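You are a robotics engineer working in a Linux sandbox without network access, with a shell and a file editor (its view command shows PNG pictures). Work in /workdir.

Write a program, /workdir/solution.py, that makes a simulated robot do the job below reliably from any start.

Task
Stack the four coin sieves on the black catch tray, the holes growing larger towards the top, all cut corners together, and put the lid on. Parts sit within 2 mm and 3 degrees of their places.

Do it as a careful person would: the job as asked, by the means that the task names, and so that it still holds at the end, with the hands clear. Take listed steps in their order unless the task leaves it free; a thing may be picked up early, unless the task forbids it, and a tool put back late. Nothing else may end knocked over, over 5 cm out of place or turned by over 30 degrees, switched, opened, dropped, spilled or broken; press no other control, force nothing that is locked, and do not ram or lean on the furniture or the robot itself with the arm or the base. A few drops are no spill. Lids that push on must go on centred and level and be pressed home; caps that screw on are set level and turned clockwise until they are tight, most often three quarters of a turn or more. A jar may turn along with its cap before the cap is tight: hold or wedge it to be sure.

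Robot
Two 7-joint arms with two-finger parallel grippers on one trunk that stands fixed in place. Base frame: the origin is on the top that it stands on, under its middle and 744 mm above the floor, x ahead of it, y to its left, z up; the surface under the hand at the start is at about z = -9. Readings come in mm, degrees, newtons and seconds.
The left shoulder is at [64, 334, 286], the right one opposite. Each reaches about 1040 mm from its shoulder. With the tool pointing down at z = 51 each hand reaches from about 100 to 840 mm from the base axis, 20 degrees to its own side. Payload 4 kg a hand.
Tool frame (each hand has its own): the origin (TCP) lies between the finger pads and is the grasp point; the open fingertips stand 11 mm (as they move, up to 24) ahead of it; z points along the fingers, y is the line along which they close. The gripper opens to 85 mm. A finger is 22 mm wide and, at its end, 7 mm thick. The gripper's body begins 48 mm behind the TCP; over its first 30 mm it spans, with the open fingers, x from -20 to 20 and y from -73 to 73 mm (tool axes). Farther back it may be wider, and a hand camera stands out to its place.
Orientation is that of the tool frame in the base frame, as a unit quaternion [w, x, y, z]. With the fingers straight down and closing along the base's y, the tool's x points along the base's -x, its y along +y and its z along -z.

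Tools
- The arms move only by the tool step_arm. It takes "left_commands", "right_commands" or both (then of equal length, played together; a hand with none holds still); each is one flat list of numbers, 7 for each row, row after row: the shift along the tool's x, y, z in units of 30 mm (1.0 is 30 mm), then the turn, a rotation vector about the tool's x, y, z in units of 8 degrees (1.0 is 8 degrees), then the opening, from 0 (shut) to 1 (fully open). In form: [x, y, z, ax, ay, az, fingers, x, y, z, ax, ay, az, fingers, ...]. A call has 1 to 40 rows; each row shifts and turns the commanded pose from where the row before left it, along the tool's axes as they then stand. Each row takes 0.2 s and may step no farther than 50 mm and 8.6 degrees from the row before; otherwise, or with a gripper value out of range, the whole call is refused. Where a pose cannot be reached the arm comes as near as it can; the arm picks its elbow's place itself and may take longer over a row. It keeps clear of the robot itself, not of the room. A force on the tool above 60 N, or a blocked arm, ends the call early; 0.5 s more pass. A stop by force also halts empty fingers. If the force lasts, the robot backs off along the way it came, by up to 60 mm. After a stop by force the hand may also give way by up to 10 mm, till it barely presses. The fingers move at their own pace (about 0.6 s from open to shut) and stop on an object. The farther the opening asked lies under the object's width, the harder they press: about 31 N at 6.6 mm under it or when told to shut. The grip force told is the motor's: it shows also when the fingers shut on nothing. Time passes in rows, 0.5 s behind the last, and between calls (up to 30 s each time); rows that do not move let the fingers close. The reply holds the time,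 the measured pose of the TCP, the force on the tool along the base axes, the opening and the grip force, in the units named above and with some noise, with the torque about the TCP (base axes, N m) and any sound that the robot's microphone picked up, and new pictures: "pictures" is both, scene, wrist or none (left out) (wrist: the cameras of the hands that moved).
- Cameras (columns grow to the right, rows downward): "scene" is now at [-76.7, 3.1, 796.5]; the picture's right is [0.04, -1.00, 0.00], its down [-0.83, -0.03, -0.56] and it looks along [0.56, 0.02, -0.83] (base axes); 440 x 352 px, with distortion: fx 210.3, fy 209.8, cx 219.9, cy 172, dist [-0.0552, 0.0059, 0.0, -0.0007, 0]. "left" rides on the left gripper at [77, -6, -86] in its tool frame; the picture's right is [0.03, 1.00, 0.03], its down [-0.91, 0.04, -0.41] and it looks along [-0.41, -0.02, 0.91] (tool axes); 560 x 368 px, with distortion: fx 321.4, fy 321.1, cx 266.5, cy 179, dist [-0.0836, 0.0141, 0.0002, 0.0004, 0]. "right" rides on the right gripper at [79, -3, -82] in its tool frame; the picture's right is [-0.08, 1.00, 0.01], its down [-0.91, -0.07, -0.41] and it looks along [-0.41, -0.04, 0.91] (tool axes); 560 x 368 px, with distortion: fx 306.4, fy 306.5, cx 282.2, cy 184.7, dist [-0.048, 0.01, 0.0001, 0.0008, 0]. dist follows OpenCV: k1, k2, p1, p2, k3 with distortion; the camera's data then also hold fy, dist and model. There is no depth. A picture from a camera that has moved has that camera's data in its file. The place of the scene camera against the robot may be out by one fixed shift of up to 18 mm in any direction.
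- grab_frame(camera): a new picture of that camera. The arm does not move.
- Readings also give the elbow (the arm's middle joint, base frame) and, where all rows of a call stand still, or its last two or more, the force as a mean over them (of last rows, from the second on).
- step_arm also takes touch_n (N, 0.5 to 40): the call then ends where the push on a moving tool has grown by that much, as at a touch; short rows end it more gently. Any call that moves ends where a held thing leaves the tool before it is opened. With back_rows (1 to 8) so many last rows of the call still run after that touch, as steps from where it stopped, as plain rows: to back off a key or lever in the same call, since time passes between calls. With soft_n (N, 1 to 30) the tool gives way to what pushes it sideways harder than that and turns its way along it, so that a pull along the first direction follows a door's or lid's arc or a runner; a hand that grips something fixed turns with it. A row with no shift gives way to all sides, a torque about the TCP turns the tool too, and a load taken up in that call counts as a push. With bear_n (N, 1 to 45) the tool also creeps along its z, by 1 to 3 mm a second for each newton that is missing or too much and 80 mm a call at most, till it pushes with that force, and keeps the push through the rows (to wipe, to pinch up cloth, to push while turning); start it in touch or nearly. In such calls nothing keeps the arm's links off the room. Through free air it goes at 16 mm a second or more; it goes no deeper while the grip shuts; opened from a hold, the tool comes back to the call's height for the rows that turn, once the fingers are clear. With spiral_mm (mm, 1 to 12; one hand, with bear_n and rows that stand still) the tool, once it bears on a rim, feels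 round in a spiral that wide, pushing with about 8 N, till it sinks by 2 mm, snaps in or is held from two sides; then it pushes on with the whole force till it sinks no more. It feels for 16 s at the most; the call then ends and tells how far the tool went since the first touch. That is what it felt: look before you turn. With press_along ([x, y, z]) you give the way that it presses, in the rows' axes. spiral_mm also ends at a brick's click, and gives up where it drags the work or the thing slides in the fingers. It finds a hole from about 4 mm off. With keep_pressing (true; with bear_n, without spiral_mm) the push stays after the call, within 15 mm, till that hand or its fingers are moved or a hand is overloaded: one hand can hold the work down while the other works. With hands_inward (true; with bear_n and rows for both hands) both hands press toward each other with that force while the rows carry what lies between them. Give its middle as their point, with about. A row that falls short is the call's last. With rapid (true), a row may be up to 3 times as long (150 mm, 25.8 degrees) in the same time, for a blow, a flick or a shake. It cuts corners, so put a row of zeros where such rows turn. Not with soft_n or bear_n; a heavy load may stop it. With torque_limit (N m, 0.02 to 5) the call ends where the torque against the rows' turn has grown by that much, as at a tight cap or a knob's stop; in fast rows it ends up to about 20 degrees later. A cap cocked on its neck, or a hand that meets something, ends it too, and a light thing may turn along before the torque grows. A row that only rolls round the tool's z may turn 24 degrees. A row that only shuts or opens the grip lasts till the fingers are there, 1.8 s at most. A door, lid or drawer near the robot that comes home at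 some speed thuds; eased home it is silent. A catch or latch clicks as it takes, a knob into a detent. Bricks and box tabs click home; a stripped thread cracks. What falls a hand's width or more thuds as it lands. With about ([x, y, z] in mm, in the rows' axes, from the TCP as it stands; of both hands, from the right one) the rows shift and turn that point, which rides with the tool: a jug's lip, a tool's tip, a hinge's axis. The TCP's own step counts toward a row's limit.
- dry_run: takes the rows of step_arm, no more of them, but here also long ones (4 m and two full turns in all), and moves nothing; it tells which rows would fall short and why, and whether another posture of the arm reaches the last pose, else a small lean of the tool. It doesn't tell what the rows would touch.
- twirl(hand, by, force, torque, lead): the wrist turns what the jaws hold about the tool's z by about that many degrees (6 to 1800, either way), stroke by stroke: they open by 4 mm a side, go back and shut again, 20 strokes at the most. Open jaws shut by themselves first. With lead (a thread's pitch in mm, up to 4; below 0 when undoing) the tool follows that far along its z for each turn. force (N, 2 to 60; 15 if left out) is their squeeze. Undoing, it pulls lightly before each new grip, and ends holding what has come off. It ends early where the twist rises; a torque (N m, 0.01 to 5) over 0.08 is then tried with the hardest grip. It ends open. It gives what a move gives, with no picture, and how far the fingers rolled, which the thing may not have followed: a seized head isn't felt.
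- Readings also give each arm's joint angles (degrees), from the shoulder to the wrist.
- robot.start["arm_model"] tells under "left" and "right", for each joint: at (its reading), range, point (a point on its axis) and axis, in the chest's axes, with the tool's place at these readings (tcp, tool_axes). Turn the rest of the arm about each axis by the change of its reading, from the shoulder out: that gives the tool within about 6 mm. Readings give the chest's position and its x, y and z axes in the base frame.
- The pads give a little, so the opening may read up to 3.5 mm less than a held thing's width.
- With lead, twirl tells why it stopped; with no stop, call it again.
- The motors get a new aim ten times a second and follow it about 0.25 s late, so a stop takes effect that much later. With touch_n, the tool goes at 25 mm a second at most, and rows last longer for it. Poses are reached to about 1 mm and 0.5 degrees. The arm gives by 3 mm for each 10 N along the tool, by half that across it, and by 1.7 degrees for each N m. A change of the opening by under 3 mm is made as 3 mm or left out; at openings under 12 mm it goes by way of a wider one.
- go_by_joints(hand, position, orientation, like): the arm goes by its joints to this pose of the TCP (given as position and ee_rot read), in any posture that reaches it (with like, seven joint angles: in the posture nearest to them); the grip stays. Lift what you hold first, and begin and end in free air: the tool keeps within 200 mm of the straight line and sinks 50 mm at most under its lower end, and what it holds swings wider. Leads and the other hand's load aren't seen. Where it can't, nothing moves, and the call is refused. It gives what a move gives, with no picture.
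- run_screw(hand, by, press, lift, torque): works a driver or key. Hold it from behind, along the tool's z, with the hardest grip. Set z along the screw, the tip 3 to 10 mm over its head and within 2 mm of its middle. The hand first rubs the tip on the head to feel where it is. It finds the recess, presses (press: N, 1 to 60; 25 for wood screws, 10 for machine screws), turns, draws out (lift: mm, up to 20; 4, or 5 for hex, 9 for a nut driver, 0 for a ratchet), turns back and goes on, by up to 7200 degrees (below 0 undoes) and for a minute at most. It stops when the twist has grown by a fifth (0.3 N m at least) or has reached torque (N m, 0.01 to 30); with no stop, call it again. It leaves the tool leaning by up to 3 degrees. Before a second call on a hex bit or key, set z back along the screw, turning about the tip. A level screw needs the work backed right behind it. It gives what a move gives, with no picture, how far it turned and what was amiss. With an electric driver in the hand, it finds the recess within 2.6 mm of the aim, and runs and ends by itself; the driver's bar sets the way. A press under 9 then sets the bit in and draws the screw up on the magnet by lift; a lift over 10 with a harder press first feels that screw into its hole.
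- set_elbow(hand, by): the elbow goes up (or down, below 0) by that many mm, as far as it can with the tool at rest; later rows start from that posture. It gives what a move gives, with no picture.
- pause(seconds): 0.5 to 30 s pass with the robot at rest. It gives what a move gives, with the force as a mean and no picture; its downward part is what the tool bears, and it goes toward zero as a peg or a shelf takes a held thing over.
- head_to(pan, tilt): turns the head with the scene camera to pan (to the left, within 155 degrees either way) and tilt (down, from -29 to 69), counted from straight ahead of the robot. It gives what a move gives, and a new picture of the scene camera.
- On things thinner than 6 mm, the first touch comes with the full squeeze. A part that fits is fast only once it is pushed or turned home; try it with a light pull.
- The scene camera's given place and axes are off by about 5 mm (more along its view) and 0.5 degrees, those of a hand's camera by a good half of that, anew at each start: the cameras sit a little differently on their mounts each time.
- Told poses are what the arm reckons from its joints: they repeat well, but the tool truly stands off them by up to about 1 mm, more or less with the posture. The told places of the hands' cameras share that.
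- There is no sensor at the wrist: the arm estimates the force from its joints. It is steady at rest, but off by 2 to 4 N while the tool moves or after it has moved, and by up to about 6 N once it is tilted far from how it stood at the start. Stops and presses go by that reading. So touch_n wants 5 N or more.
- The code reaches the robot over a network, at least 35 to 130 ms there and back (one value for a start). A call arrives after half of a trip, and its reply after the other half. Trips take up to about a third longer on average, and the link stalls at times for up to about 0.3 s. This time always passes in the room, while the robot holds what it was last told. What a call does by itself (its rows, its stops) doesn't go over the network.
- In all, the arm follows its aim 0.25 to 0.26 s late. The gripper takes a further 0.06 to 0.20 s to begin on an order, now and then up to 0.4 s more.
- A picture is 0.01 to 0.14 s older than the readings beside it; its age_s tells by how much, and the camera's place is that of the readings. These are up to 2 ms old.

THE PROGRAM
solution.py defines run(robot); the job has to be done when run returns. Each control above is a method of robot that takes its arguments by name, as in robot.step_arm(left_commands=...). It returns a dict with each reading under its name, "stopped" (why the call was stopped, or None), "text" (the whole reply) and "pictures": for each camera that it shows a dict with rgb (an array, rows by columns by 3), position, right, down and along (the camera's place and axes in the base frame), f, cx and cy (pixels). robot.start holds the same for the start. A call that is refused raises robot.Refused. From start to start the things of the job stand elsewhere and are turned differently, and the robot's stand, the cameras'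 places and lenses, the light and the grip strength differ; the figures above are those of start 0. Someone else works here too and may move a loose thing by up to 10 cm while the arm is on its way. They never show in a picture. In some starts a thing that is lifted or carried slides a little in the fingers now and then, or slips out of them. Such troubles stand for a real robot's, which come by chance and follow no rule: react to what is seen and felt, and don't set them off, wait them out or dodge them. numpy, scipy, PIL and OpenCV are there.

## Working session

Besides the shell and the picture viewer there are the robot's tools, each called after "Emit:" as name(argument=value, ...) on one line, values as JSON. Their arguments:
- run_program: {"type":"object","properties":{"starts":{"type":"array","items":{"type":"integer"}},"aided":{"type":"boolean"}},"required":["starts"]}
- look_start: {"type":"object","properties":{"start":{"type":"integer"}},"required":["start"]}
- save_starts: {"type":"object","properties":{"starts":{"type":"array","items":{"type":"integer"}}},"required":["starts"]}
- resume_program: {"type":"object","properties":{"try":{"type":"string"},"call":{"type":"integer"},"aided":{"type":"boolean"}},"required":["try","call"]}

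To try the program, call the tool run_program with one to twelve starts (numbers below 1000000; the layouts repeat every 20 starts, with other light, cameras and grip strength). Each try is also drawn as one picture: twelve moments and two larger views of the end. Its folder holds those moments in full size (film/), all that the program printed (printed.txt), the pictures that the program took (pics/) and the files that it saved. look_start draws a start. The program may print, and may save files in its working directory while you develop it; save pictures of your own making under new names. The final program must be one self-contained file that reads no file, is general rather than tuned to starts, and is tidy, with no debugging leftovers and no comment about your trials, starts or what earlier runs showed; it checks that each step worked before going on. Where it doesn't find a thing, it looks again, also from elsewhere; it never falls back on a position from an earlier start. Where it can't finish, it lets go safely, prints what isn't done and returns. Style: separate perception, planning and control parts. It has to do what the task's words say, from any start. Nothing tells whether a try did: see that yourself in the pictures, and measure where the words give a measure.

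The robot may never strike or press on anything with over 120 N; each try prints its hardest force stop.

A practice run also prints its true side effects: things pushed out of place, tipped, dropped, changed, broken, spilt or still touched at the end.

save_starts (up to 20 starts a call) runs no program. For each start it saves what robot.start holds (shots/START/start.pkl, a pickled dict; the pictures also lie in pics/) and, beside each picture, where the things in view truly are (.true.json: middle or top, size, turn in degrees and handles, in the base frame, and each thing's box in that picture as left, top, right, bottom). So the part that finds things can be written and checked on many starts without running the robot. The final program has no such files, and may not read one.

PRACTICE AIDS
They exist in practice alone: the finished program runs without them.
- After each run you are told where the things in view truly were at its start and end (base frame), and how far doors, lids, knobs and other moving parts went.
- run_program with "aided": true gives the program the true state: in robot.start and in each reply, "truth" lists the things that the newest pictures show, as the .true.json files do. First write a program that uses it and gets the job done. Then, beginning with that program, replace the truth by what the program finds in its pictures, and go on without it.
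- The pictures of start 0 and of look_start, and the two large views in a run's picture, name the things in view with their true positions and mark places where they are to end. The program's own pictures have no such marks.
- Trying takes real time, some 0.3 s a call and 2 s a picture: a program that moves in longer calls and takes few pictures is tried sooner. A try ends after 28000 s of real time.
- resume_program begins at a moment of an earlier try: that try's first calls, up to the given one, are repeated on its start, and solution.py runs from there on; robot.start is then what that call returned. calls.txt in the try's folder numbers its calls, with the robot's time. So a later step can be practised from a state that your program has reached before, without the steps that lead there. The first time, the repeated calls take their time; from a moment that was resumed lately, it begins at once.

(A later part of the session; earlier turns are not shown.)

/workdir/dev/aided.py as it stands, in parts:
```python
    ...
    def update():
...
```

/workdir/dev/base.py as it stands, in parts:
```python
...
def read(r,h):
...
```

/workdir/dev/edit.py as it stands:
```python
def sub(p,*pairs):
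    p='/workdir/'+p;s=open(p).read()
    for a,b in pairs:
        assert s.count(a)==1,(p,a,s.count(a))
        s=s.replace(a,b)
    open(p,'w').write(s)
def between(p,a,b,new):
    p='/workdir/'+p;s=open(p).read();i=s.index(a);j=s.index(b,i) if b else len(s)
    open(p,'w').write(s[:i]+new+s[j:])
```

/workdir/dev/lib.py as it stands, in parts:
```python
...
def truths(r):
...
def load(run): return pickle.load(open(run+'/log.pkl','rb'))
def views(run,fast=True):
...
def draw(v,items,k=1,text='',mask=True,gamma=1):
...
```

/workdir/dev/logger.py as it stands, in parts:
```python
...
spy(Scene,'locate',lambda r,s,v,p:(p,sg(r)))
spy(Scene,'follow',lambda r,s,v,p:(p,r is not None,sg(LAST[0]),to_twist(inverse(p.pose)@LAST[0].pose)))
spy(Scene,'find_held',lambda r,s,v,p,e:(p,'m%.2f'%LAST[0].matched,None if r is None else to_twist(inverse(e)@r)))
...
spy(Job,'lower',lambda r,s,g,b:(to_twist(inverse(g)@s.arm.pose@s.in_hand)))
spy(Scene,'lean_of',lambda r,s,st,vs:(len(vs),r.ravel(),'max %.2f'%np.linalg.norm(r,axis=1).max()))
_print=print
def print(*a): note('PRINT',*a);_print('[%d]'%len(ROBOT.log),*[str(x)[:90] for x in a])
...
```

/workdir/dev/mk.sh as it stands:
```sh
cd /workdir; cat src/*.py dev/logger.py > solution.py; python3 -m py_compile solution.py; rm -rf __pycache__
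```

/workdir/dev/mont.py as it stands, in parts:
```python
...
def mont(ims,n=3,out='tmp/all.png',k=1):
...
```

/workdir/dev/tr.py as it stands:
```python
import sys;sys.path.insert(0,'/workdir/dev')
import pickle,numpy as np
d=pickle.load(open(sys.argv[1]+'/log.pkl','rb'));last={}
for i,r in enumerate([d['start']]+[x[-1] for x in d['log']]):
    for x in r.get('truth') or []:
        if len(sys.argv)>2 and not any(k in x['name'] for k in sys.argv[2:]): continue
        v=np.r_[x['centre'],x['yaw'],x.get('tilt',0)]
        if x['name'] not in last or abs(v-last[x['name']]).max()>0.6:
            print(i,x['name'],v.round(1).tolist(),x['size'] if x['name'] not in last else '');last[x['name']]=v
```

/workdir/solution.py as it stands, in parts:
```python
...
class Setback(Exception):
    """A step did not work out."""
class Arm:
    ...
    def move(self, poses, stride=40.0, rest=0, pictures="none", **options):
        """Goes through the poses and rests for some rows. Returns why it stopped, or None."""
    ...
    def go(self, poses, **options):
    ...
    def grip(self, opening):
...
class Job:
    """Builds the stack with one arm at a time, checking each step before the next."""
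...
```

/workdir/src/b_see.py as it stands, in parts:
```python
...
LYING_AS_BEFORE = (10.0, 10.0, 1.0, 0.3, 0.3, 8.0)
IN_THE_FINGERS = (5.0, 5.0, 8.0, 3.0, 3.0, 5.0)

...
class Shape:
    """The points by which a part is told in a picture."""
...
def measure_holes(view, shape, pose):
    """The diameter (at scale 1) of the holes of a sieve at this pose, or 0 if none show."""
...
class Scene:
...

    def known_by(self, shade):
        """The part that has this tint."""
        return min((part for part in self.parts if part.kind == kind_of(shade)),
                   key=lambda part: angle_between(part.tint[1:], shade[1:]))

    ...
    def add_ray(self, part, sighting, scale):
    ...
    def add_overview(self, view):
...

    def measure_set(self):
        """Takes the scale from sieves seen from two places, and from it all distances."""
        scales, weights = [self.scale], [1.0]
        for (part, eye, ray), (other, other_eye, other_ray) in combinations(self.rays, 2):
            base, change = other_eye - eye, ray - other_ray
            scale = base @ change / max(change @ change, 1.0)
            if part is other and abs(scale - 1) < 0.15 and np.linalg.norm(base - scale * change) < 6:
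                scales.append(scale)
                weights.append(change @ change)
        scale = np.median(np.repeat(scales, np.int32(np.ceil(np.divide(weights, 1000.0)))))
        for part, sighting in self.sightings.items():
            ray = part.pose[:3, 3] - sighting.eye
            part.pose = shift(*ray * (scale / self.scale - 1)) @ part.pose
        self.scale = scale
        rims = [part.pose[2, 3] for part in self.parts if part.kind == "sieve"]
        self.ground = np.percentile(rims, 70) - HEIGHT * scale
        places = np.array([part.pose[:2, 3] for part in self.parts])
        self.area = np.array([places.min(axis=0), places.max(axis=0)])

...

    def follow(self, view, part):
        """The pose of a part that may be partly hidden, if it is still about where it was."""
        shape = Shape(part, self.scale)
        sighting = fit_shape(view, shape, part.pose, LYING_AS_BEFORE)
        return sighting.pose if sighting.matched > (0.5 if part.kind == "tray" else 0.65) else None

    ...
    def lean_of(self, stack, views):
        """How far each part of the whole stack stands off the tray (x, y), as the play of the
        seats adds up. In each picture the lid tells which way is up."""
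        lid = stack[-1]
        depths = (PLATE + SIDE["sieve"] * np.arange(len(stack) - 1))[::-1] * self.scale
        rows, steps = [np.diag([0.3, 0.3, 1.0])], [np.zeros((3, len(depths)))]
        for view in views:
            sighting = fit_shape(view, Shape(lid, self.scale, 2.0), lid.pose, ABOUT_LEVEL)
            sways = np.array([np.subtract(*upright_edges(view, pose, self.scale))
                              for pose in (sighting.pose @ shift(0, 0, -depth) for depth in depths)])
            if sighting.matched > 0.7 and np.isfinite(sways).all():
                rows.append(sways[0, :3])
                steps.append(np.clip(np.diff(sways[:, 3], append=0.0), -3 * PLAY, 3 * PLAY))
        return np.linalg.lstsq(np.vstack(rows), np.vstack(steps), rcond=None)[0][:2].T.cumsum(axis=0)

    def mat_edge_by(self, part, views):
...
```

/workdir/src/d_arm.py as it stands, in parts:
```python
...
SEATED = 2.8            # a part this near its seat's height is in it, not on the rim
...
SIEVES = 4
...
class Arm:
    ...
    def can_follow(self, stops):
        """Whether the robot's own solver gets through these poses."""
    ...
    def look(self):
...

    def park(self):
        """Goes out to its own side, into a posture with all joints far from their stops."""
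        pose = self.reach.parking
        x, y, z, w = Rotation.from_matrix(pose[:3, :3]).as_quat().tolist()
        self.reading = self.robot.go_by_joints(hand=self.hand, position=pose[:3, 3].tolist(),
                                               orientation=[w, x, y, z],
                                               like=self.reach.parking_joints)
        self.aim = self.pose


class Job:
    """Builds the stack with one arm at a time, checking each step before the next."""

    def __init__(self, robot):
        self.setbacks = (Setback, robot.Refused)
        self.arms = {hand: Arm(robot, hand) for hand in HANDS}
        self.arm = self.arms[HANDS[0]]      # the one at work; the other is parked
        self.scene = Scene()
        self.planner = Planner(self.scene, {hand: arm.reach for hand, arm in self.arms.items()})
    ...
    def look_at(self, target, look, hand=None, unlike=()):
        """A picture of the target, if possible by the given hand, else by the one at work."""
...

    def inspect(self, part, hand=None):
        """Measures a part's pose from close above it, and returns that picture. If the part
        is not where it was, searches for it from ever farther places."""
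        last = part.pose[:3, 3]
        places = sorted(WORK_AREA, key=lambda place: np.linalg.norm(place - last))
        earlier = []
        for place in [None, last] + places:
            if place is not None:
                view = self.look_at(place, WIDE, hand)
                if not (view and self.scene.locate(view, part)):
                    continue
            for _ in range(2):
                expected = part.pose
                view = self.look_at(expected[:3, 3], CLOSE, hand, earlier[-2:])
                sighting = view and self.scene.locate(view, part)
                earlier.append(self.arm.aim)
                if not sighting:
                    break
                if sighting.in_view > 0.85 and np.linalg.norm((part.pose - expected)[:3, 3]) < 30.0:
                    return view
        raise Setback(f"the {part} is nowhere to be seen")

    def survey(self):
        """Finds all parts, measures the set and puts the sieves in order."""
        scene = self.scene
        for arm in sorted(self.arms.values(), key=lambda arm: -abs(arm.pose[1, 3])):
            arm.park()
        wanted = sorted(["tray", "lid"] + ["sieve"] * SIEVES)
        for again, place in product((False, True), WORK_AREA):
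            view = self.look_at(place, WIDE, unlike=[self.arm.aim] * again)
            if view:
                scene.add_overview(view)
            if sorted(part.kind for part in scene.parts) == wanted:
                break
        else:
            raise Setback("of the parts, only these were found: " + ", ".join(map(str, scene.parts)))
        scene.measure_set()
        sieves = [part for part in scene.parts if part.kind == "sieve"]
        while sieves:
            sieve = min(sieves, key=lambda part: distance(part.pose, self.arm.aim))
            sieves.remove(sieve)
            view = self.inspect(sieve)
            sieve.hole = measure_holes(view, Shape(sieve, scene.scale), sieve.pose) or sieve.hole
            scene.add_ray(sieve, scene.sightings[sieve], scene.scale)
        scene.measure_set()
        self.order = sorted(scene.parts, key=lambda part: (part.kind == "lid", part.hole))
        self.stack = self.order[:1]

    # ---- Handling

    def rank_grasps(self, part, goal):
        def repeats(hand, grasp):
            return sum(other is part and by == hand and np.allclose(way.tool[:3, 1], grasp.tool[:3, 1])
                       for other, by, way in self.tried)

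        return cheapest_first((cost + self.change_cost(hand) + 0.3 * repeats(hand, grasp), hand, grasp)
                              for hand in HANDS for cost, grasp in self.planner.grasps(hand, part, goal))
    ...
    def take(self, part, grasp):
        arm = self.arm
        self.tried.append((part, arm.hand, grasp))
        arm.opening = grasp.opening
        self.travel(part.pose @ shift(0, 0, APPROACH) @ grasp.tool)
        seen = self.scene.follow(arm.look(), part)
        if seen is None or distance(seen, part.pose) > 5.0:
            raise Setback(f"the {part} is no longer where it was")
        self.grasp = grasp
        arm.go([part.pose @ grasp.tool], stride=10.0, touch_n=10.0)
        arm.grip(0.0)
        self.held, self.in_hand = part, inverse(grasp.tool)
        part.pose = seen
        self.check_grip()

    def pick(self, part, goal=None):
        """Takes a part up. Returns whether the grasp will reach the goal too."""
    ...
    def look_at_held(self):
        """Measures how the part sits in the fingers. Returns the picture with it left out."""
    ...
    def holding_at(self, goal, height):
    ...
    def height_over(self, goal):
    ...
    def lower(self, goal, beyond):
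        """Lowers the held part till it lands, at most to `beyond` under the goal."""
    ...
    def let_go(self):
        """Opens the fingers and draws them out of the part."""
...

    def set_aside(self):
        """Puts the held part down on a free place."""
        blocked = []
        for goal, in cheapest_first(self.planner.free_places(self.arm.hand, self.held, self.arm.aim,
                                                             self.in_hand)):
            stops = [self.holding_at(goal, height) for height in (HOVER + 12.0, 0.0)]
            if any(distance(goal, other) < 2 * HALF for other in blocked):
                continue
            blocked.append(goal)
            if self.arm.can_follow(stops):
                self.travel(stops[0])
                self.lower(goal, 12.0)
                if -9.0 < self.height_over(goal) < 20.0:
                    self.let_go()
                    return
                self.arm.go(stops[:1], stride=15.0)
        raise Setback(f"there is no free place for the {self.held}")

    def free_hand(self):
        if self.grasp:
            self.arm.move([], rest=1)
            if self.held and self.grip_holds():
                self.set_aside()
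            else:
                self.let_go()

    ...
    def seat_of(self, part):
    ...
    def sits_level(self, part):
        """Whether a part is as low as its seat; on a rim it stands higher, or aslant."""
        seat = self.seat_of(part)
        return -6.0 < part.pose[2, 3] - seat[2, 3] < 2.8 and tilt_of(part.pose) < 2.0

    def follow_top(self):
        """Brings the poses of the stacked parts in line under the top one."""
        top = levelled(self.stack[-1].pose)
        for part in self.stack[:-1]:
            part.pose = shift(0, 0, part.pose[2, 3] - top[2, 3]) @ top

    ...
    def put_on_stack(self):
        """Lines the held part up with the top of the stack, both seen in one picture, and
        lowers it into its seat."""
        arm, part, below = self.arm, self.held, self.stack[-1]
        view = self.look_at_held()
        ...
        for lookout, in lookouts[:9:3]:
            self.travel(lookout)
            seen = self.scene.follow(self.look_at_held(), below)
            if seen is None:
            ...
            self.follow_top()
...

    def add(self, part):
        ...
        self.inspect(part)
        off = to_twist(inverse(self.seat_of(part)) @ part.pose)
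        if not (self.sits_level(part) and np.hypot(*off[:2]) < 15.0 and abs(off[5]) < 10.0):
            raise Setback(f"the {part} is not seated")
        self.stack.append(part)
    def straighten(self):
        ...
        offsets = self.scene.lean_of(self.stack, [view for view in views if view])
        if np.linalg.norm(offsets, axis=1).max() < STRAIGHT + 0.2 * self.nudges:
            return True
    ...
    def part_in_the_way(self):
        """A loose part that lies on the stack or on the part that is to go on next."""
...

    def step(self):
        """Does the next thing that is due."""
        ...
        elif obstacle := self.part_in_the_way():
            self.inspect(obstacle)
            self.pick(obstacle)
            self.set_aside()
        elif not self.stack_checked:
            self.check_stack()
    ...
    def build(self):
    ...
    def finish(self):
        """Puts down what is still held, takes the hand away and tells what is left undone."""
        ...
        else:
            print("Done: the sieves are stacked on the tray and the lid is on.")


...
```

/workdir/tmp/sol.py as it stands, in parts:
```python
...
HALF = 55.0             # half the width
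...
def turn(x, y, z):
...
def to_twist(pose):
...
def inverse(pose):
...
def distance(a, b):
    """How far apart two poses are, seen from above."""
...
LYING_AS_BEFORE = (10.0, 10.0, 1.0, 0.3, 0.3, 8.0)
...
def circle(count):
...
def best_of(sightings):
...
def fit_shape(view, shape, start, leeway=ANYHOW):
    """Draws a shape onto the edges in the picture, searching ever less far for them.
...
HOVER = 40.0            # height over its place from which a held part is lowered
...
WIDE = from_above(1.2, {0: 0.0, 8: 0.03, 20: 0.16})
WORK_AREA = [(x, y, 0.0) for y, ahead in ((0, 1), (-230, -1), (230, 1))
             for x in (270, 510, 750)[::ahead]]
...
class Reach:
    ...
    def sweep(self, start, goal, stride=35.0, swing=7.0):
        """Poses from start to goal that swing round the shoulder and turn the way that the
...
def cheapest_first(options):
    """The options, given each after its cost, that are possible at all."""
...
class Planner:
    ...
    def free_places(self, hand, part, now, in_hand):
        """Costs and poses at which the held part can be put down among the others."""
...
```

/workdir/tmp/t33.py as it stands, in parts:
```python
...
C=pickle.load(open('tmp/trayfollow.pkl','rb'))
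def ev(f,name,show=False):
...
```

View /workdir/tmp/all.png

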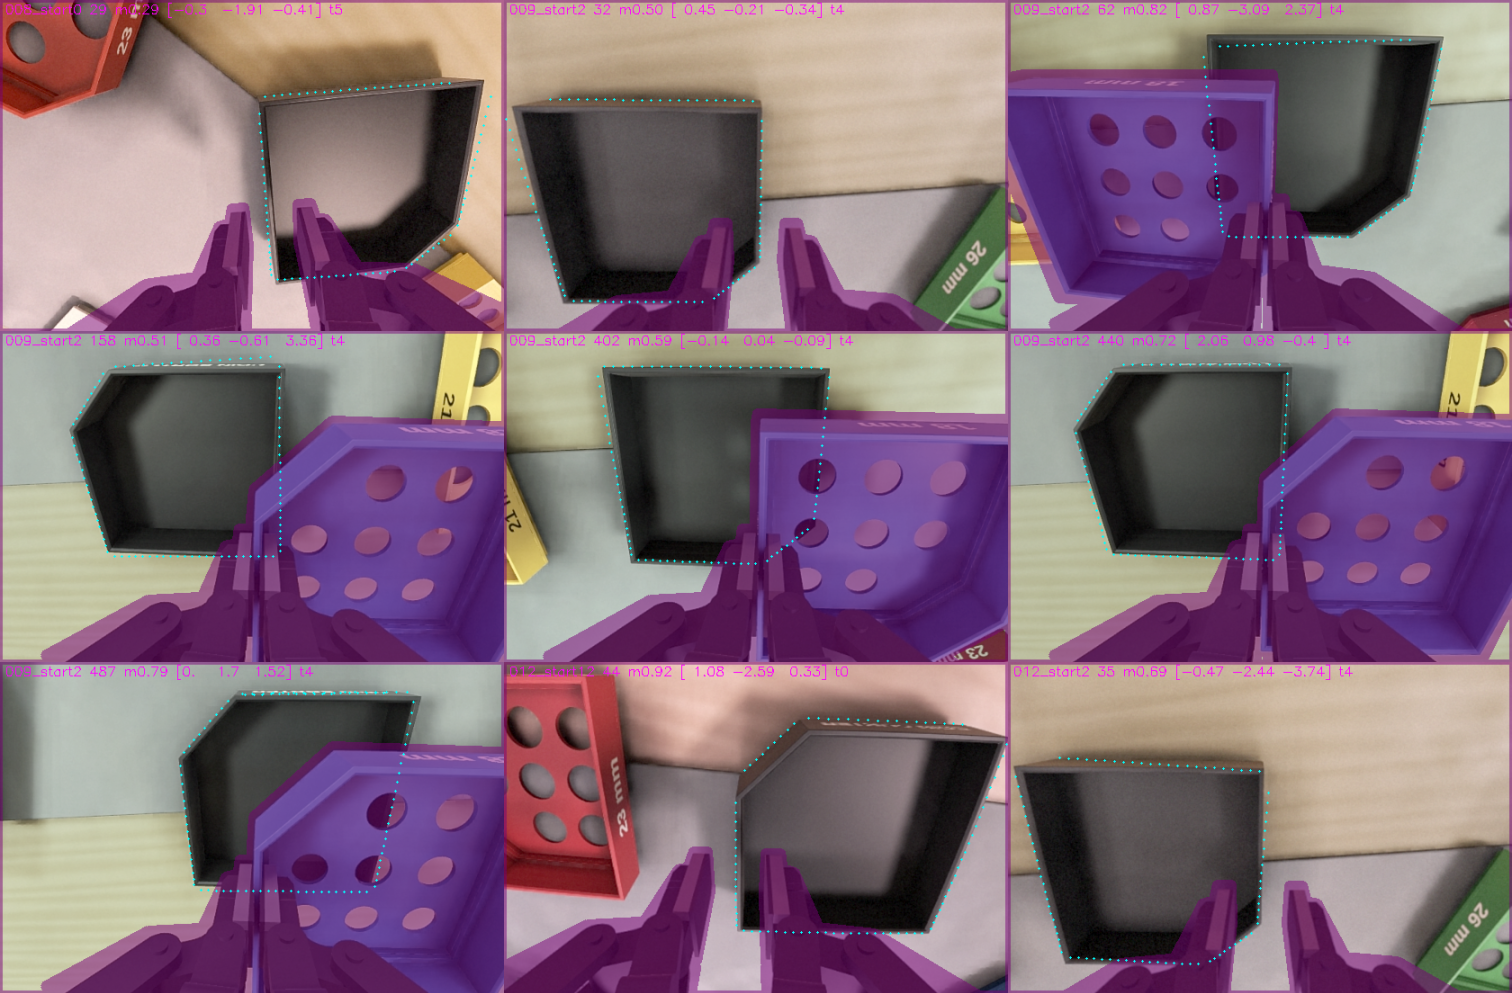

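```bash
cd /workdir && cat > tmp/t34.py <<'E'
import sys;sys.path.insert(0,'tmp')
from t33 import *
import t33
t33.C[:]=[c for c in C if not c[2] or c[4][2]<2]
ev(lambda v,sh,st:fit_shape(v,sh,st,LYING_AS_BEFORE),'now')
ev(lambda v,sh,st:fit_shape(v,sh,st,(10,10,2,4,4,8)),'tilt')
ev(lambda v,sh,st:best_of(fit_shape(v,sh,st@turn(*4*a),LYING_AS_BEFORE) for a in [np.zeros(3),*circle(8)]),'multi',True)
E
python3 tmp/t34.py
```

```text
now take 64 m [0.29 0.47 0.64 0.86] xy [1.74 2.82 3.62 4.03] yaw [0.54 3.67 3.72 3.74]
now put 144 m [0.69 0.82 0.92 0.96] xy [1.   1.78 1.92 2.96] yaw [0.19 0.59 0.7  0.82]
   moved [0.18 0.55 0.75 0.82]
tilt take 64 m [0.59 0.77 0.84 0.9 ] xy [2.42 3.84 4.22 8.17] yaw [0.47 1.13 2.54 3.23]
tilt put 144 m [0.78 0.84 0.92 0.97] xy [0.93 1.8  1.94 3.13] yaw [0.25 0.77 0.84 1.62]
   moved [0.2  0.66 0.78 0.98]
multi take 64 m [0.64 0.67 0.86 0.93] xy [1.26 2.82 3.42 4.2 ] yaw [0.43 1.12 5.84 5.91]
multi put 144 m [0.79 0.84 0.92 0.97] xy [1.08 1.93 3.45 3.99] yaw [0.25 0.73 1.7  2.65]
   moved [0.24 0.75 0.82 0.92]
```

```bash
cd /workdir && python3 - <<'E'
import sys;sys.path.insert(0,'dev')
from edit import *
sub('src/b_see.py',('''    def follow(self, view, part):
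        """The pose of a part that may be partly hidden, if it is still about where it was."""
        shape = Shape(part, self.scale)
        sighting = fit_shape(view, shape, part.pose, LYING_AS_BEFORE)
''','''    def follow(self, view, part, leeway):
        """The pose of a part that may be partly hidden, if it is still about where it was."""
        sighting = fit_shape(view, Shape(part, self.scale), part.pose, leeway)
'''),('''IN_THE_FINGERS = (''','''MAYBE_ROCKING = (10.0, 10.0, 2.0, 4.0, 4.0, 8.0)
IN_THE_FINGERS = ('''))
sub('src/d_arm.py',('''follow(arm.look(), part)
        if seen is None or distance(seen, part.pose) > 5.0:''','''follow(arm.look(), part, MAYBE_ROCKING)
        if seen is None or distance(seen, part.pose) > 6.0:'''),('follow(self.look_at_held(), below)','follow(self.look_at_held(), below, LYING_AS_BEFORE)'),
('''    def inspect(self, part, hand=None):''','''    def inspect(self, part, hand=None, unlike=()):'''),('        earlier = []\n','        earlier = list(unlike)\n'),
('''        off = to_twist(inverse(self.seat_of(part)) @ part.pose)
        if not (self.sits_level(part) and np.hypot(*off[:2]) < 15.0 and abs(off[5]) < 10.0):
''','''        if not self.is_seated(part):
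'''),('''    def follow_top(self):''','''    def is_seated(self, part):
        off = to_twist(inverse(self.seat_of(part)) @ part.pose)
        return self.sits_level(part) and np.hypot(*off[:2]) < 15.0 and abs(off[5]) < 10.0

    def follow_top(self):'''),
('''            self.inspect(obstacle)
            self.pick(obstacle)
            self.set_aside()
''','''            self.clear_away(obstacle)
'''),('''    def step(self):''','''    def clear_away(self, part):
        """Sets a part aside, unless another look shows it to be in its seat after all."""
        self.inspect(part, unlike=[self.arm.aim])
        if part is self.order[len(self.stack)] and self.is_seated(part):
            self.stack.append(part)
        elif part is self.part_in_the_way():
            self.pick(part)
            self.set_aside()

    def step(self):'''))
sub('dev/logger.py',("lambda r,s,v,p:(p,r is not None","lambda r,s,v,p,l:(p,r is not None"))
E
cat > dev/drops.py <<'E'
import sys;sys.path.insert(0,'/workdir/dev')
from lib import *
for run in sorted(glob.glob('/workdir/runs/%s_*'%sys.argv[1])):
    if not os.path.exists(run+'/printed.txt') or 'left the tool' not in open(run+'/printed.txt').read(): continue
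    L=load(run)['log'];last={}
    for i,(tag,*_,r) in enumerate(L):
        T=truths(r)
        if 'left the tool' in (r.get('stopped') or '') and T:
            n=max(T,key=lambda n:np.linalg.norm((T[n][0]-last.get(n,T[n])[0])[:3,3]));h='left' if 'left hand' in r['stopped'] else 'right'
            print(run[14:],i+1,tag[-28:],n,'from z %.0f moved %.0f tcp z %.0f, to tray %.0f tilt %d'%(last[n][0][2,3],distance(T[n][0],last[n][0]),r[h+'_position'][2],distance(T[n][0],last['catch'][0]),T[n][2]),r['stopped'][11:18])
        last.update(T)
E
python3 dev/drops.py '0*' 2>&1 | tail -30
```

```text
006_start12 53 hover green red green from z 61 moved 32 tcp z 84, to tray 326 tilt 0 row 6 (
006_start2 63 hover green red green from z 31 moved 393 tcp z 99, to tray 93 tilt 2 row 16 
006_start4 26 hover yellow blue catch from z 35 moved 0 tcp z 68, to tray 0 tilt 0 row 1 (
006_start5 14 hover blue catch blue from z 57 moved 116 tcp z 84, to tray 193 tilt 0 row 8 (
006_start6 13 hover blue catch blue from z 57 moved 129 tcp z 84, to tray 126 tilt 0 row 7 (
006_start7 40 hover red yellow red from z 55 moved 44 tcp z 77, to tray 257 tilt 0 row 8 (
009_start2 96 add/put_on_stack/travel 16 blue from z 40 moved 66 tcp z 88, to tray 232 tilt 0 row 7 (
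009_start2 177 recover/set_aside/travel  blue from z 84 moved 188 tcp z 76, to tray 187 tilt 0 row 6 (
009_start2 371 add/put_on_stack/travel 16 blue from z 39 moved 1 tcp z 86, to tray 160 tilt 0 row 5 (
009_start7 105 add/put_on_stack/travel 24 green from z 42 moved 76 tcp z 89, to tray 302 tilt 0 row 10 
012_start11 100 add/put_on_stack/travel 24 green from z 43 moved 60 tcp z 123, to tray 255 tilt 0 row 6 (
012_start12 113 add/put_on_stack/travel 21 red from z 47 moved 9 tcp z 72, to tray 180 tilt 0 row 5 (
012_start17 40 add/put_on_stack/travel 17 blue from z 44 moved 1 tcp z 100, to tray 323 tilt 0 row 4 (
012_start17 126 add/put_on_stack/travel 24 green from z 45 moved 107 tcp z 126, to tray 221 tilt 0 row 13 
012_start17 149 add/put_on_stack/travel 24 green from z 45 moved 58 tcp z 178, to tray 167 tilt 0 row 16 
012_start17 193 add/put_on_stack/travel lid sorter from z 21 moved 34 tcp z 124, to tray 178 tilt 0 row 7 (
012_start19 97 add/put_on_stack/travel 21 red from z 43 moved 57 tcp z 150, to tray 169 tilt 0 row 8 (
012_start19 141 add/put_on_stack/travel 24 green from z 44 moved 28 tcp z 84, to tray 255 tilt 0 row 5 (
015_start11 40 add/put_on_stack/travel 17 blue from z 43 moved 43 tcp z 100, to tray 235 tilt 0 row 6 (
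015_start11 126 add/put_on_stack/travel 24 green from z 43 moved 108 tcp z 151, to tray 207 tilt 0 row 8 (
015_start17 40 add/put_on_stack/travel 17 blue from z 45 moved 83 tcp z 102, to tray 241 tilt 0 row 7 (
024_start20 88 add/put_on_stack/travel 19 yellow from z 38 moved 28 tcp z 121, to tray 148 tilt 0 row 6 (
```

```bash
cd /workdir && cat > dev/inject.py <<'E'

# ---- development: drops near the stack
_travel=Job.travel;_RNG=[None];_N=[0]
def travel(self,goal):
    if _RNG[0] is None: _RNG[0]=np.random.default_rng(int(ROBOT.start['pictures']['left']['rgb'].sum()))
    g=_RNG[0];arm=self.arm
    if self.held and sys._getframe(1).f_code.co_name=='put_on_stack' and _N[0]<2 and g.random()<.22:
        _N[0]+=1;go=arm.go
        def cut(poses,**k):
            del arm.go
            near=[i for i,p in enumerate(poses) if distance(p@self.in_hand,self.stack[-1].pose)<135]
            i=g.choice(near or [len(poses)-1]);go(poses[:i+1],rest=1)
            print('INJECT',self.held,'%.0f mm off'%distance(poses[i]@self.in_hand,self.stack[-1].pose))
            arm.grip(self.grasp.width+12);arm.move([],rest=2);arm.grip(0.0)
            raise Setback('the held thing left the tool')
        arm.go=cut
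    _travel(self,goal)
Job.travel=travel
E
cat src/*.py dev/logger.py dev/inject.py > solution.py
```

```text
(no output)
```

Emit:
run_program(starts=[28,29,30,31,32,33], aided=true)

```text
start 28: the program ran to its end; ended at 390 s after 255 calls; force stops 0; side effects: none; picture: runs/025_start28/film.png
truly, at the start (base frame, mm): catch tray middle [513.0, 96.0, 15.0], turned -84.0 degrees; blue coin sieve middle [263.0, -167.0, 17.0], turned 16.0 degrees; yellow coin sieve middle [750.0, -2.0, 17.0], turned -32.0 degrees; red coin sieve middle [214.0, 37.0, 17.0], turned -136.0 degrees; green coin sieve middle [419.0, -150.0, 17.0], turned -173.0 degrees; sorter lid middle [604.0, -182.0, 18.0], turned -45.0 degrees; grey desk pad middle [455.0, -65.0, -2.0], turned 174.0 degrees
truly, at the end (base frame, mm): catch tray middle [509.0, 57.0, 17.0], turned -84.0 degrees; blue coin sieve middle [509.0, 57.0, 43.0], turned -84.0 degrees; yellow coin sieve middle [509.0, 57.0, 70.0], turned -84.0 degrees; red coin sieve middle [510.0, 56.0, 96.0], turned -84.0 degrees; green coin sieve middle [510.0, 57.0, 123.0], turned -84.0 degrees; sorter lid middle [510.0, 57.0, 150.0], turned -84.0 degrees
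[80] INJECT sieve with 19 mm holes 28 mm off
[83] Setback: the held thing left the tool
[121] INJECT sieve with 19 mm holes 113 mm off
[124] Setback: the held thing left the tool
[255] Done: the sieves are stacked on the tray and the lid is on.

start 29: the program ran to its end; ended at 302 s after 198 calls; force stops 0; side effects: none; picture: runs/025_start29/film.png
truly, at the start (base frame, mm): catch tray middle [477.0, -115.0, 14.0], turned -23.0 degrees; blue coin sieve middle [666.0, 71.0, 14.0], turned -55.0 degrees; yellow coin sieve middle [230.0, -76.0, 14.0], turned 33.0 degrees; red coin sieve middle [499.0, 37.0, 14.0], turned 69.0 degrees; green coin sieve middle [289.0, 115.0, 14.0], turned 87.0 degrees; sorter lid middle [708.0, -118.0, 15.0], turned 48.0 degrees; grey desk pad middle [469.0, -39.0, -4.0], turned -3.0 degrees
truly, at the end (base frame, mm): catch tray middle [477.0, -116.0, 14.0], turned -22.0 degrees; blue coin sieve middle [477.0, -116.0, 41.0], turned -22.0 degrees; yellow coin sieve middle [477.0, -116.0, 68.0], turned -22.0 degrees; red coin sieve middle [477.0, -116.0, 95.0], turned -22.0 degrees; green coin sieve middle [477.0, -116.0, 122.0], turned -22.0 degrees; sorter lid middle [477.0, -115.0, 150.0], turned -22.0 degrees
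[82] INJECT sieve with 21 mm holes 101 mm off
[85] Setback: the held thing left the tool
[109] INJECT sieve with 21 mm holes 120 mm off
[112] Setback: the held thing left the tool
[198] Done: the sieves are stacked on the tray and the lid is on.

start 30: the program ran to its end; ended at 440 s after 281 calls; force stops 0; side effects: none; picture: runs/025_start30/film.png
truly, at the start (base frame, mm): catch tray middle [491.0, -111.0, 14.0], turned -158.0 degrees; blue coin sieve middle [718.0, 153.0, 14.0], turned -112.0 degrees; yellow coin sieve middle [281.0, -114.0, 14.0], turned 28.0 degrees; red coin sieve middle [682.0, -169.0, 14.0], turned 48.0 degrees; green coin sieve middle [347.0, 178.0, 14.0], turned 21.0 degrees; sorter lid middle [520.0, 98.0, 15.0], turned 83.0 degrees; grey desk pad middle [510.0, 5.0, -4.0], turned -4.0 degrees
truly, at the end (base frame, mm): catch tray middle [491.0, -111.0, 14.0], turned -159.0 degrees; blue coin sieve middle [491.0, -111.0, 41.0], turned -159.0 degrees; yellow coin sieve middle [492.0, -110.0, 67.0], turned -159.0 degrees; red coin sieve middle [491.0, -110.0, 94.0], turned -159.0 degrees; green coin sieve middle [491.0, -110.0, 120.0], turned -158.0 degrees; sorter lid middle [490.0, -110.0, 148.0], turned -158.0 degrees
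[41] INJECT sieve with 17 mm holes 14 mm off
[44] Setback: the held thing left the tool
[105] INJECT sieve with 19 mm holes 117 mm off
[108] Setback: the held thing left the tool
[167] Setback: stopped in row 5 (right hand): the held thing left the tool; the commanded pose is now the
[281] Done: the sieves are stacked on the tray and the lid is on.

start 31: the program ran to its end; ended at 456 s after 265 calls; force stops 0; side effects: none; picture: runs/025_start31/film.png
truly, at the start (base frame, mm): catch tray middle [509.0, 112.0, 14.0], turned 32.0 degrees; blue coin sieve middle [729.0, -58.0, 14.0], turned -113.0 degrees; yellow coin sieve middle [575.0, -149.0, 13.0], turned -177.0 degrees; red coin sieve middle [282.0, 155.0, 13.0], turned 174.0 degrees; green coin sieve middle [351.0, -160.0, 14.0], turned 78.0 degrees; sorter lid middle [690.0, 182.0, 14.0], turned -157.0 degrees; grey desk pad middle [529.0, 7.0, -5.0], turned -175.0 degrees
truly, at the end (base frame, mm): catch tray middle [510.0, 112.0, 14.0], turned 33.0 degrees; blue coin sieve middle [511.0, 112.0, 40.0], turned 32.0 degrees; yellow coin sieve middle [511.0, 113.0, 67.0], turned 32.0 degrees; red coin sieve middle [511.0, 113.0, 93.0], turned 33.0 degrees; green coin sieve middle [510.0, 113.0, 120.0], turned 33.0 degrees; sorter lid middle [510.0, 112.0, 147.0], turned 33.0 degrees
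[42] INJECT sieve with 16 mm holes 28 mm off
[45] Setback: the held thing left the tool
[108] INJECT sieve with 19 mm holes 29 mm off
[111] Setback: the held thing left the tool
[265] Done: the sieves are stacked on the tray and the lid is on.

start 32: the program ran to its end; ended at 621 s after 397 calls; force stops 0; side effects: none; picture: runs/025_start32/film.png
truly, at the start (base frame, mm): catch tray middle [485.0, 142.0, 18.0], turned -163.0 degrees; blue coin sieve middle [736.0, -57.0, 18.0], turned 154.0 degrees; yellow coin sieve middle [739.0, 149.0, 18.0], turned -86.0 degrees; red coin sieve middle [308.0, 112.0, 18.0], turned -76.0 degrees; green coin sieve middle [317.0, -168.0, 18.0], turned -17.0 degrees; sorter lid middle [597.0, -130.0, 19.0], turned 55.0 degrees; grey desk pad middle [522.0, 9.0, -1.0], turned -168.0 degrees
truly, at the end (base frame, mm): catch tray middle [488.0, 127.0, 18.0], turned -163.0 degrees; blue coin sieve middle [489.0, 127.0, 45.0], turned -163.0 degrees; yellow coin sieve middle [489.0, 127.0, 72.0], turned -163.0 degrees; red coin sieve middle [489.0, 126.0, 99.0], turned -163.0 degrees; green coin sieve middle [489.0, 126.0, 126.0], turned -163.0 degrees; sorter lid middle [615.0, -81.0, 19.0], turned -72.0 degrees
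[35] Setback: the sieve with 17 mm holes is no longer where it was
[135] Setback: stopped in row 9 (left hand): the held thing left the tool; the commanded pose is now the 
[179] Setback: stopped in row 11 (right hand): the held thing left the tool; the commanded pose is now th
[202] INJECT lid 79 mm off
[205] Setback: the held thing left the tool
[234] Setback: the lid is not in the fingers
[253] Setback: the lid is not in the fingers
[270] Setback: the lid is not in the fingers
[287] Setback: the lid is not in the fingers
[306] Setback: the lid is not in the fingers
[323] Setback: the lid is not in the fingers
[340] Setback: the lid is not in the fingers
[359] Setback: the lid is not in the fingers
[376] Setback: the lid is not in the fingers
[393] Setback: the lid is not in the fingers
[397] Not done: still to go on the stack: lid

start 33: the program ran to its end; ended at 362 s after 210 calls; force stops 0; side effects: none; picture: runs/025_start33/film.png
truly, at the start (base frame, mm): catch tray middle [478.0, 6.0, 14.0], turned -60.0 degrees; blue coin sieve middle [707.0, 3.0, 14.0], turned -117.0 degrees; yellow coin sieve middle [264.0, -118.0, 14.0], turned -146.0 degrees; red coin sieve middle [228.0, 83.0, 14.0], turned -19.0 degrees; green coin sieve middle [596.0, -143.0, 14.0], turned 125.0 degrees; sorter lid middle [418.0, -187.0, 15.0], turned 22.0 degrees; grey desk pad middle [430.0, -24.0, -4.0], turned 175.0 degrees
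truly, at the end (base frame, mm): catch tray middle [478.0, 6.0, 14.0], turned -60.0 degrees; blue coin sieve middle [478.0, 6.0, 39.0], turned -60.0 degrees; yellow coin sieve middle [477.0, 6.0, 65.0], turned -60.0 degrees; red coin sieve middle [477.0, 6.0, 90.0], turned -60.0 degrees; green coin sieve middle [477.0, 6.0, 116.0], turned -60.0 degrees; sorter lid middle [478.0, 6.0, 142.0], turned -60.0 degrees
[40] Setback: stopped in row 9 (right hand): the held thing left the tool; the commanded pose is now the
[210] Done: the sieves are stacked on the tray and the lid is on.
```

```bash
cd /workdir && python3 dev/tr.py runs/025_start32 lid | head -14; grep -E "^\[(20[5-9]|2[1-3][0-9])\]" runs/025_start32/notes.txt | grep -E '\*|stopped|grip' | cut -c1-170; python3 dev/events.py 025 6 | cut -c1-400; python3 - <<'E'
import sys;sys.path.insert(0,'/workdir/dev')
from lib import *
ims=[draw(v,[],text=f'{i} {tag}',mask=False) for i,tag,r,v in views('runs/025_start32') if 205<i<236]
mont(ims[:1]+ims[-5:],3,k=.9)
E
```

```text
0 sorter lid [597.0, -130.0, 19.0, 55.0, 0.0] [116.0, 116.0, 36.0]
176 sorter lid [598.0, -130.0, 19.0, 55.0, 0.0] 
177 sorter lid [598.0, -131.0, 30.0, 55.0, 0.0] 
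178 sorter lid [598.0, -131.0, 31.0, 55.0, 0.0] 
179 sorter lid [574.0, -23.0, 19.0, 108.0, 0.0] 
200 sorter lid [574.0, -23.0, 31.0, 108.0, 0.0] 
201 sorter lid [574.0, -23.0, 30.0, 108.0, 0.0] 
202 sorter lid [530.0, 57.0, 194.0, 145.0, 4.0] 
203 sorter lid [613.0, -79.0, 21.0, -73.0, 172.0] 
204 sorter lid [615.0, -81.0, 19.0, -72.0, 180.0] 
[205]  add/put_on_stack/travel/travel/cut/grip lid r 334.4 [529.7, 56.9, 216.4] 0.0 [ 33  46 -14  54  10  79 -83] 
[207]  free_hand/let_go/grip  r 336.6 [529.6, 56.9, 216.4] 50.3 [ 33  46 -14  54  10  79 -83] 
[211]       * locate lid None
[214]       * locate lid None
[217]       * locate lid None
[220]       * locate lid m0.94 v0.42 s3 c-0.74 [618.  -89.6  12.7] yaw -72.2 tilt 0.8
[223]       * locate lid m1.00 v1.00 s5 c0.59 [614.5 -80.7  29.2] yaw 17.6 tilt 0.0
[226]       * locate sieve with 24 mm holes m1.00 v1.00 s5 c0.82 [488.7 126.1 141.9] yaw -163.0 tilt 0.5
[229]       * locate lid m1.00 v1.00 s5 c0.58 [614.6 -80.6  29.3] yaw 17.6 tilt 0.1
[232]       * follow lid True m0.94 v0.83 s5 c0.63 [614.5 -80.9  27.2] yaw 18.0 tilt 3.7 [-0.22 -0.25 -2.14 -3.58  0.8   0.42]
[234]  add/pick/grab/take/grip lid r 385.2 [614.4, -80.3, 59.4] 0.0 [  25   54    2   67   -2   58 -110] 
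[236]  free_hand/let_go/grip  r 387.4 [614.3, -80.2, 59.3] 50.3 [  25   54    2   67   -2   58 -110] 
025_start28 [81 grip 19] yellow [11, 22, -33, 0, 29]; [122 grip 19] yellow [10, -13, -94, 12, -1]
025_start29 [83 grip 21] red [-19, 0, -121, 0, -1]; [110 grip 21] red [-2, 1, -122, 0, 0]
025_start30 [42 grip 17] blue [0, 4, -36, -2, 13]; [106 grip 19] yellow [8, 7, -59, 0, 32]; [167 travel 21] red [-8, 11, -12, 5, -3]
025_start31 [43 grip 16] blue [10, 17, -40, -2, 18]; [109 grip 19] yellow [4, 1, -32, -1, -1]
025_start32 [34 travel 17] blue [7, 58, 0, 0, 0]; [35 look 17] blue [1, 9, 0, 0, 0]; [135 travel 24] green [13, 37, -12, 34, 0]; [179 cut lid] sorter [-24, 108, -12, 53, 0]; [203 grip lid] sorter [83, -136, -173, 142, 168]; [204 cut lid] sorter [2, -2, -2, 1, 8]
025_start33 [40 cut 16] blue [-169, 92, 6, 49, 21]
```

View /workdir/tmp/all.png

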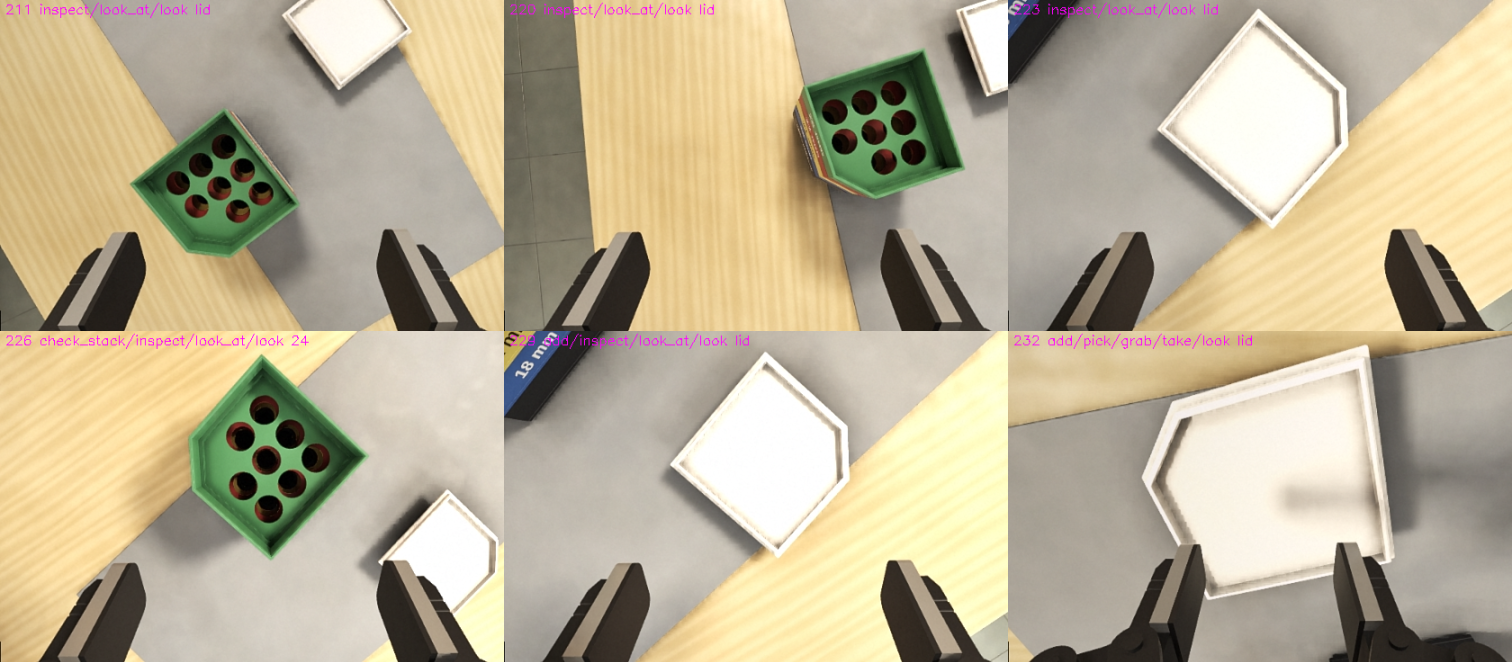

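```bash
cd /workdir && python3 -c "
import cv2
im=cv2.imread('runs/024_start20/film.png');print(im.shape);h=im.shape[0];cv2.imwrite('tmp/all.png',im[int(h*.56):])"
```

```text
(1000, 1280, 3)
```

View /workdir/tmp/all.png

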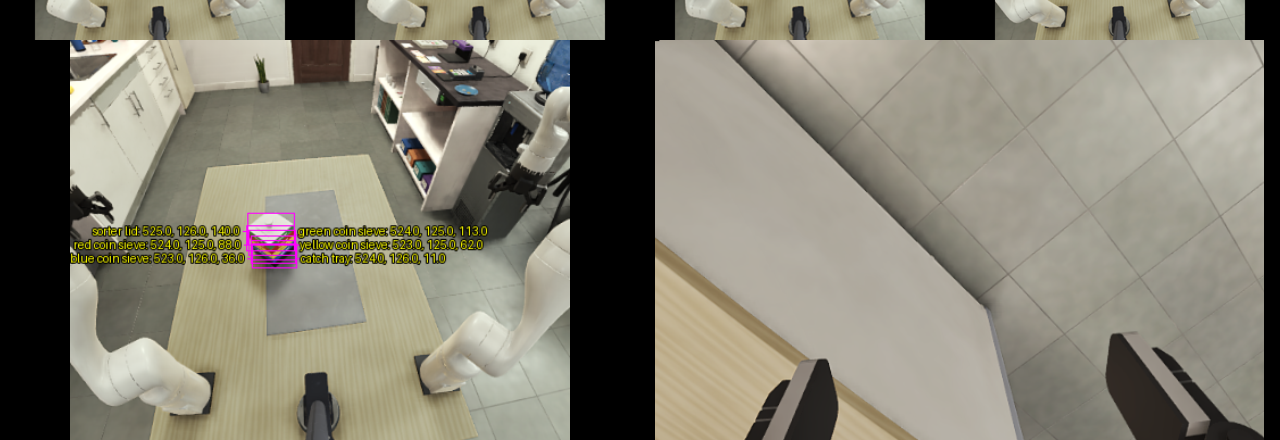

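```bash
cd /workdir && python3 - <<'E'
import sys;sys.path.insert(0,'dev')
from edit import *
between('src/d_arm.py','    def park(self):','class Job:','''    def park(self):
        """Goes out to its own side, if possible into a posture with all joints far from
        their stops."""
        pose = self.reach.parking
        x, y, z, w = Rotation.from_matrix(pose[:3, :3]).as_quat().tolist()
        try:
            self.reading = self.robot.go_by_joints(hand=self.hand, position=pose[:3, 3].tolist(),
                                                   orientation=[w, x, y, z],
                                                   like=self.reach.parking_joints)
            self.aim = self.pose
        except self.robot.Refused:
            self.go(self.reach.sweep(self.aim, pose))


''')
between('src/d_arm.py','    def survey(self):','    # ---- Handling','''    def find_parts(self):
        """Looks over the work area, if need be twice, till the whole set has been seen."""
        scene = self.scene
        scene.forget()
        wanted = sorted(["tray", "lid"] + ["sieve"] * SIEVES)
        for again, place in product((False, True), WORK_AREA):
            view = self.look_at(place, WIDE, unlike=[self.arm.aim] if again else [])
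            if view:
                scene.add_overview(view)
            if sorted(part.kind for part in scene.parts) == wanted:
                return
        raise Setback("the parts found are not the whole set: " + ", ".join(map(str, scene.parts)))

    def survey(self):
        """Finds all parts, measures the set and the holes, and puts the sieves in order."""
        scene = self.scene
        for arm in sorted(self.arms.values(), key=lambda arm: -abs(arm.pose[1, 3])):
            arm.park()
        self.find_parts()
        scene.measure_set()
        sieves = [part for part in scene.parts if part.kind == "sieve"]
        while sieves:
            sieve = min(sieves, key=lambda part: distance(part.pose, self.arm.aim))
            sieves.remove(sieve)
            scene.add_close_up(self.inspect(sieve), sieve)
        scene.measure_set()
        self.order = sorted(scene.parts, key=lambda part: (part.kind == "lid", part.hole))
        self.stack = self.order[:1]

''')
between('src/d_arm.py','    def set_aside(self):','    def free_hand','''    def set_aside(self):
        """Puts the held part down on a free place. As things may have been moved there
        unseen, it stays high on the way and feels its way down."""
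        arm, tested = self.arm, []
        places = cheapest_first(self.planner.free_places(arm.hand, self.held, arm.aim, self.in_hand))
        for goal, in places:
            if any(distance(goal, other) < 2 * HALF for other in tested):
                continue
            tested.append(goal)
            above = self.holding_at(goal, max(self.height_over(goal), HOVER + 12.0))
            if arm.can_follow([above, self.holding_at(goal, 0.0)]):
                self.travel(above)
                self.lower(goal, 12.0)
                if -9.0 < self.height_over(goal) < 20.0:
                    self.let_go()
                    return
                arm.go([above], stride=15.0)
        raise Setback(f"there is no free place for the {self.held}")

''')
between('src/d_arm.py','''        else:
            print("Done:''',None,'''        elif not self.done:
            print("Not done: all parts are on, but the stack was not seen to stand straight.")
        else:
            print("Done: the sieves are stacked on the tray and the lid is on.")


def run(robot):
    job = Job(robot)
    try:
        job.build()
    finally:
        job.finish()
''')
sub('src/d_arm.py',('''        if np.linalg.norm(offsets, axis=1).max()''','''        if offsets is None:
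            raise Setback("the stack does not show from its sides")
        if np.linalg.norm(offsets, axis=1).max()'''),
('''        return -6.0 < part.pose[2, 3] - seat[2, 3] < 2.8 and''','''        return -6.0 < part.pose[2, 3] - seat[2, 3] < SEATED and'''))
sub('src/b_see.py',('''    def known_by(self, shade):''','''    def forget(self):
        for findings in (self.parts, self.sightings, self.rays):
            findings.clear()
        self.scale = 1.0

    def known_by(self, shade):'''),
('''    def measure_set(self):''','''    def add_close_up(self, view, sieve):
        """Measures the holes of a sieve that has just been located in this picture."""
        sieve.hole = measure_holes(view, Shape(sieve, self.scale), sieve.pose) or sieve.hole
        self.add_ray(sieve, self.sightings[sieve], self.scale)

    def measure_set(self):'''),
('''        seats adds up. In each picture the lid tells which way is up."""''','''        seats adds up; None if too few pictures show it. In each, the lid tells the way up."""'''),
('''        return np.linalg.lstsq(np.vstack(rows), np.vstack(steps), rcond=None)[0][:2].T.cumsum(axis=0)
''','''        in_seats = np.linalg.lstsq(np.vstack(rows), np.vstack(steps), rcond=None)[0][:2].T
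        return in_seats.cumsum(axis=0) if len(rows) > 2 else None
'''))
sub('dev/logger.py',("(len(vs),r.ravel(),'max %.2f'%np.linalg.norm(r,axis=1).max())","(len(vs),r.ravel(),'max %.2f'%np.linalg.norm(r,axis=1).max()) if r is not None else (0,'max none')"))
E
awk 'length>100{print FILENAME":"FNR": "$0}' src/*.py
```

```text
src/b_see.py:296:     patch = shape.scale * np.array([(x, -y, 0) for x, y in product((40, 45, 50), repeat=2) if x + y > 85])
src/b_see.py:459:         pixels = view.project(points[i] - depths * pose[:3, 2] + np.outer(steps, wall / (wall @ out)))
src/b_see.py:492:     return [shift(*place) @ lean @ facing for place, lean, facing in product(places, leans, facings)]
src/b_see.py:548:             if part is other and abs(scale - 1) < 0.15 and np.linalg.norm(base - scale * change) < 6:
src/b_see.py:584:         propped = any(distance(pose, other.pose) < 3 * HALF and other.pose[2, 3] > points[:, 2].min() - 45.0
src/b_see.py:632:                               for pose in (sighting.pose @ shift(0, 0, -depth) for depth in depths)])
src/c_plan.py:60:         self.parking_joints = [float(outward * model["axis"][0][2]), 25.0, 0.0, 85.0, 0.0, 70.0, 0.0]
src/c_plan.py:256:                 cost += distance(tool, now) / 800 + abs(reach.heading(tool) - reach.heading(now)) / 400
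src/d_arm.py:223:             return sum(other is part and by == hand and np.allclose(way.tool[:3, 1], grasp.tool[:3, 1])
src/d_arm.py:226:         return cheapest_first((cost + self.change_cost(hand) + 0.3 * repeats(hand, grasp), hand, grasp)
src/d_arm.py:227:                               for hand in HANDS for cost, grasp in self.planner.grasps(hand, part, goal))
src/d_arm.py:307:         places = cheapest_first(self.planner.free_places(arm.hand, self.held, arm.aim, self.in_hand))
```

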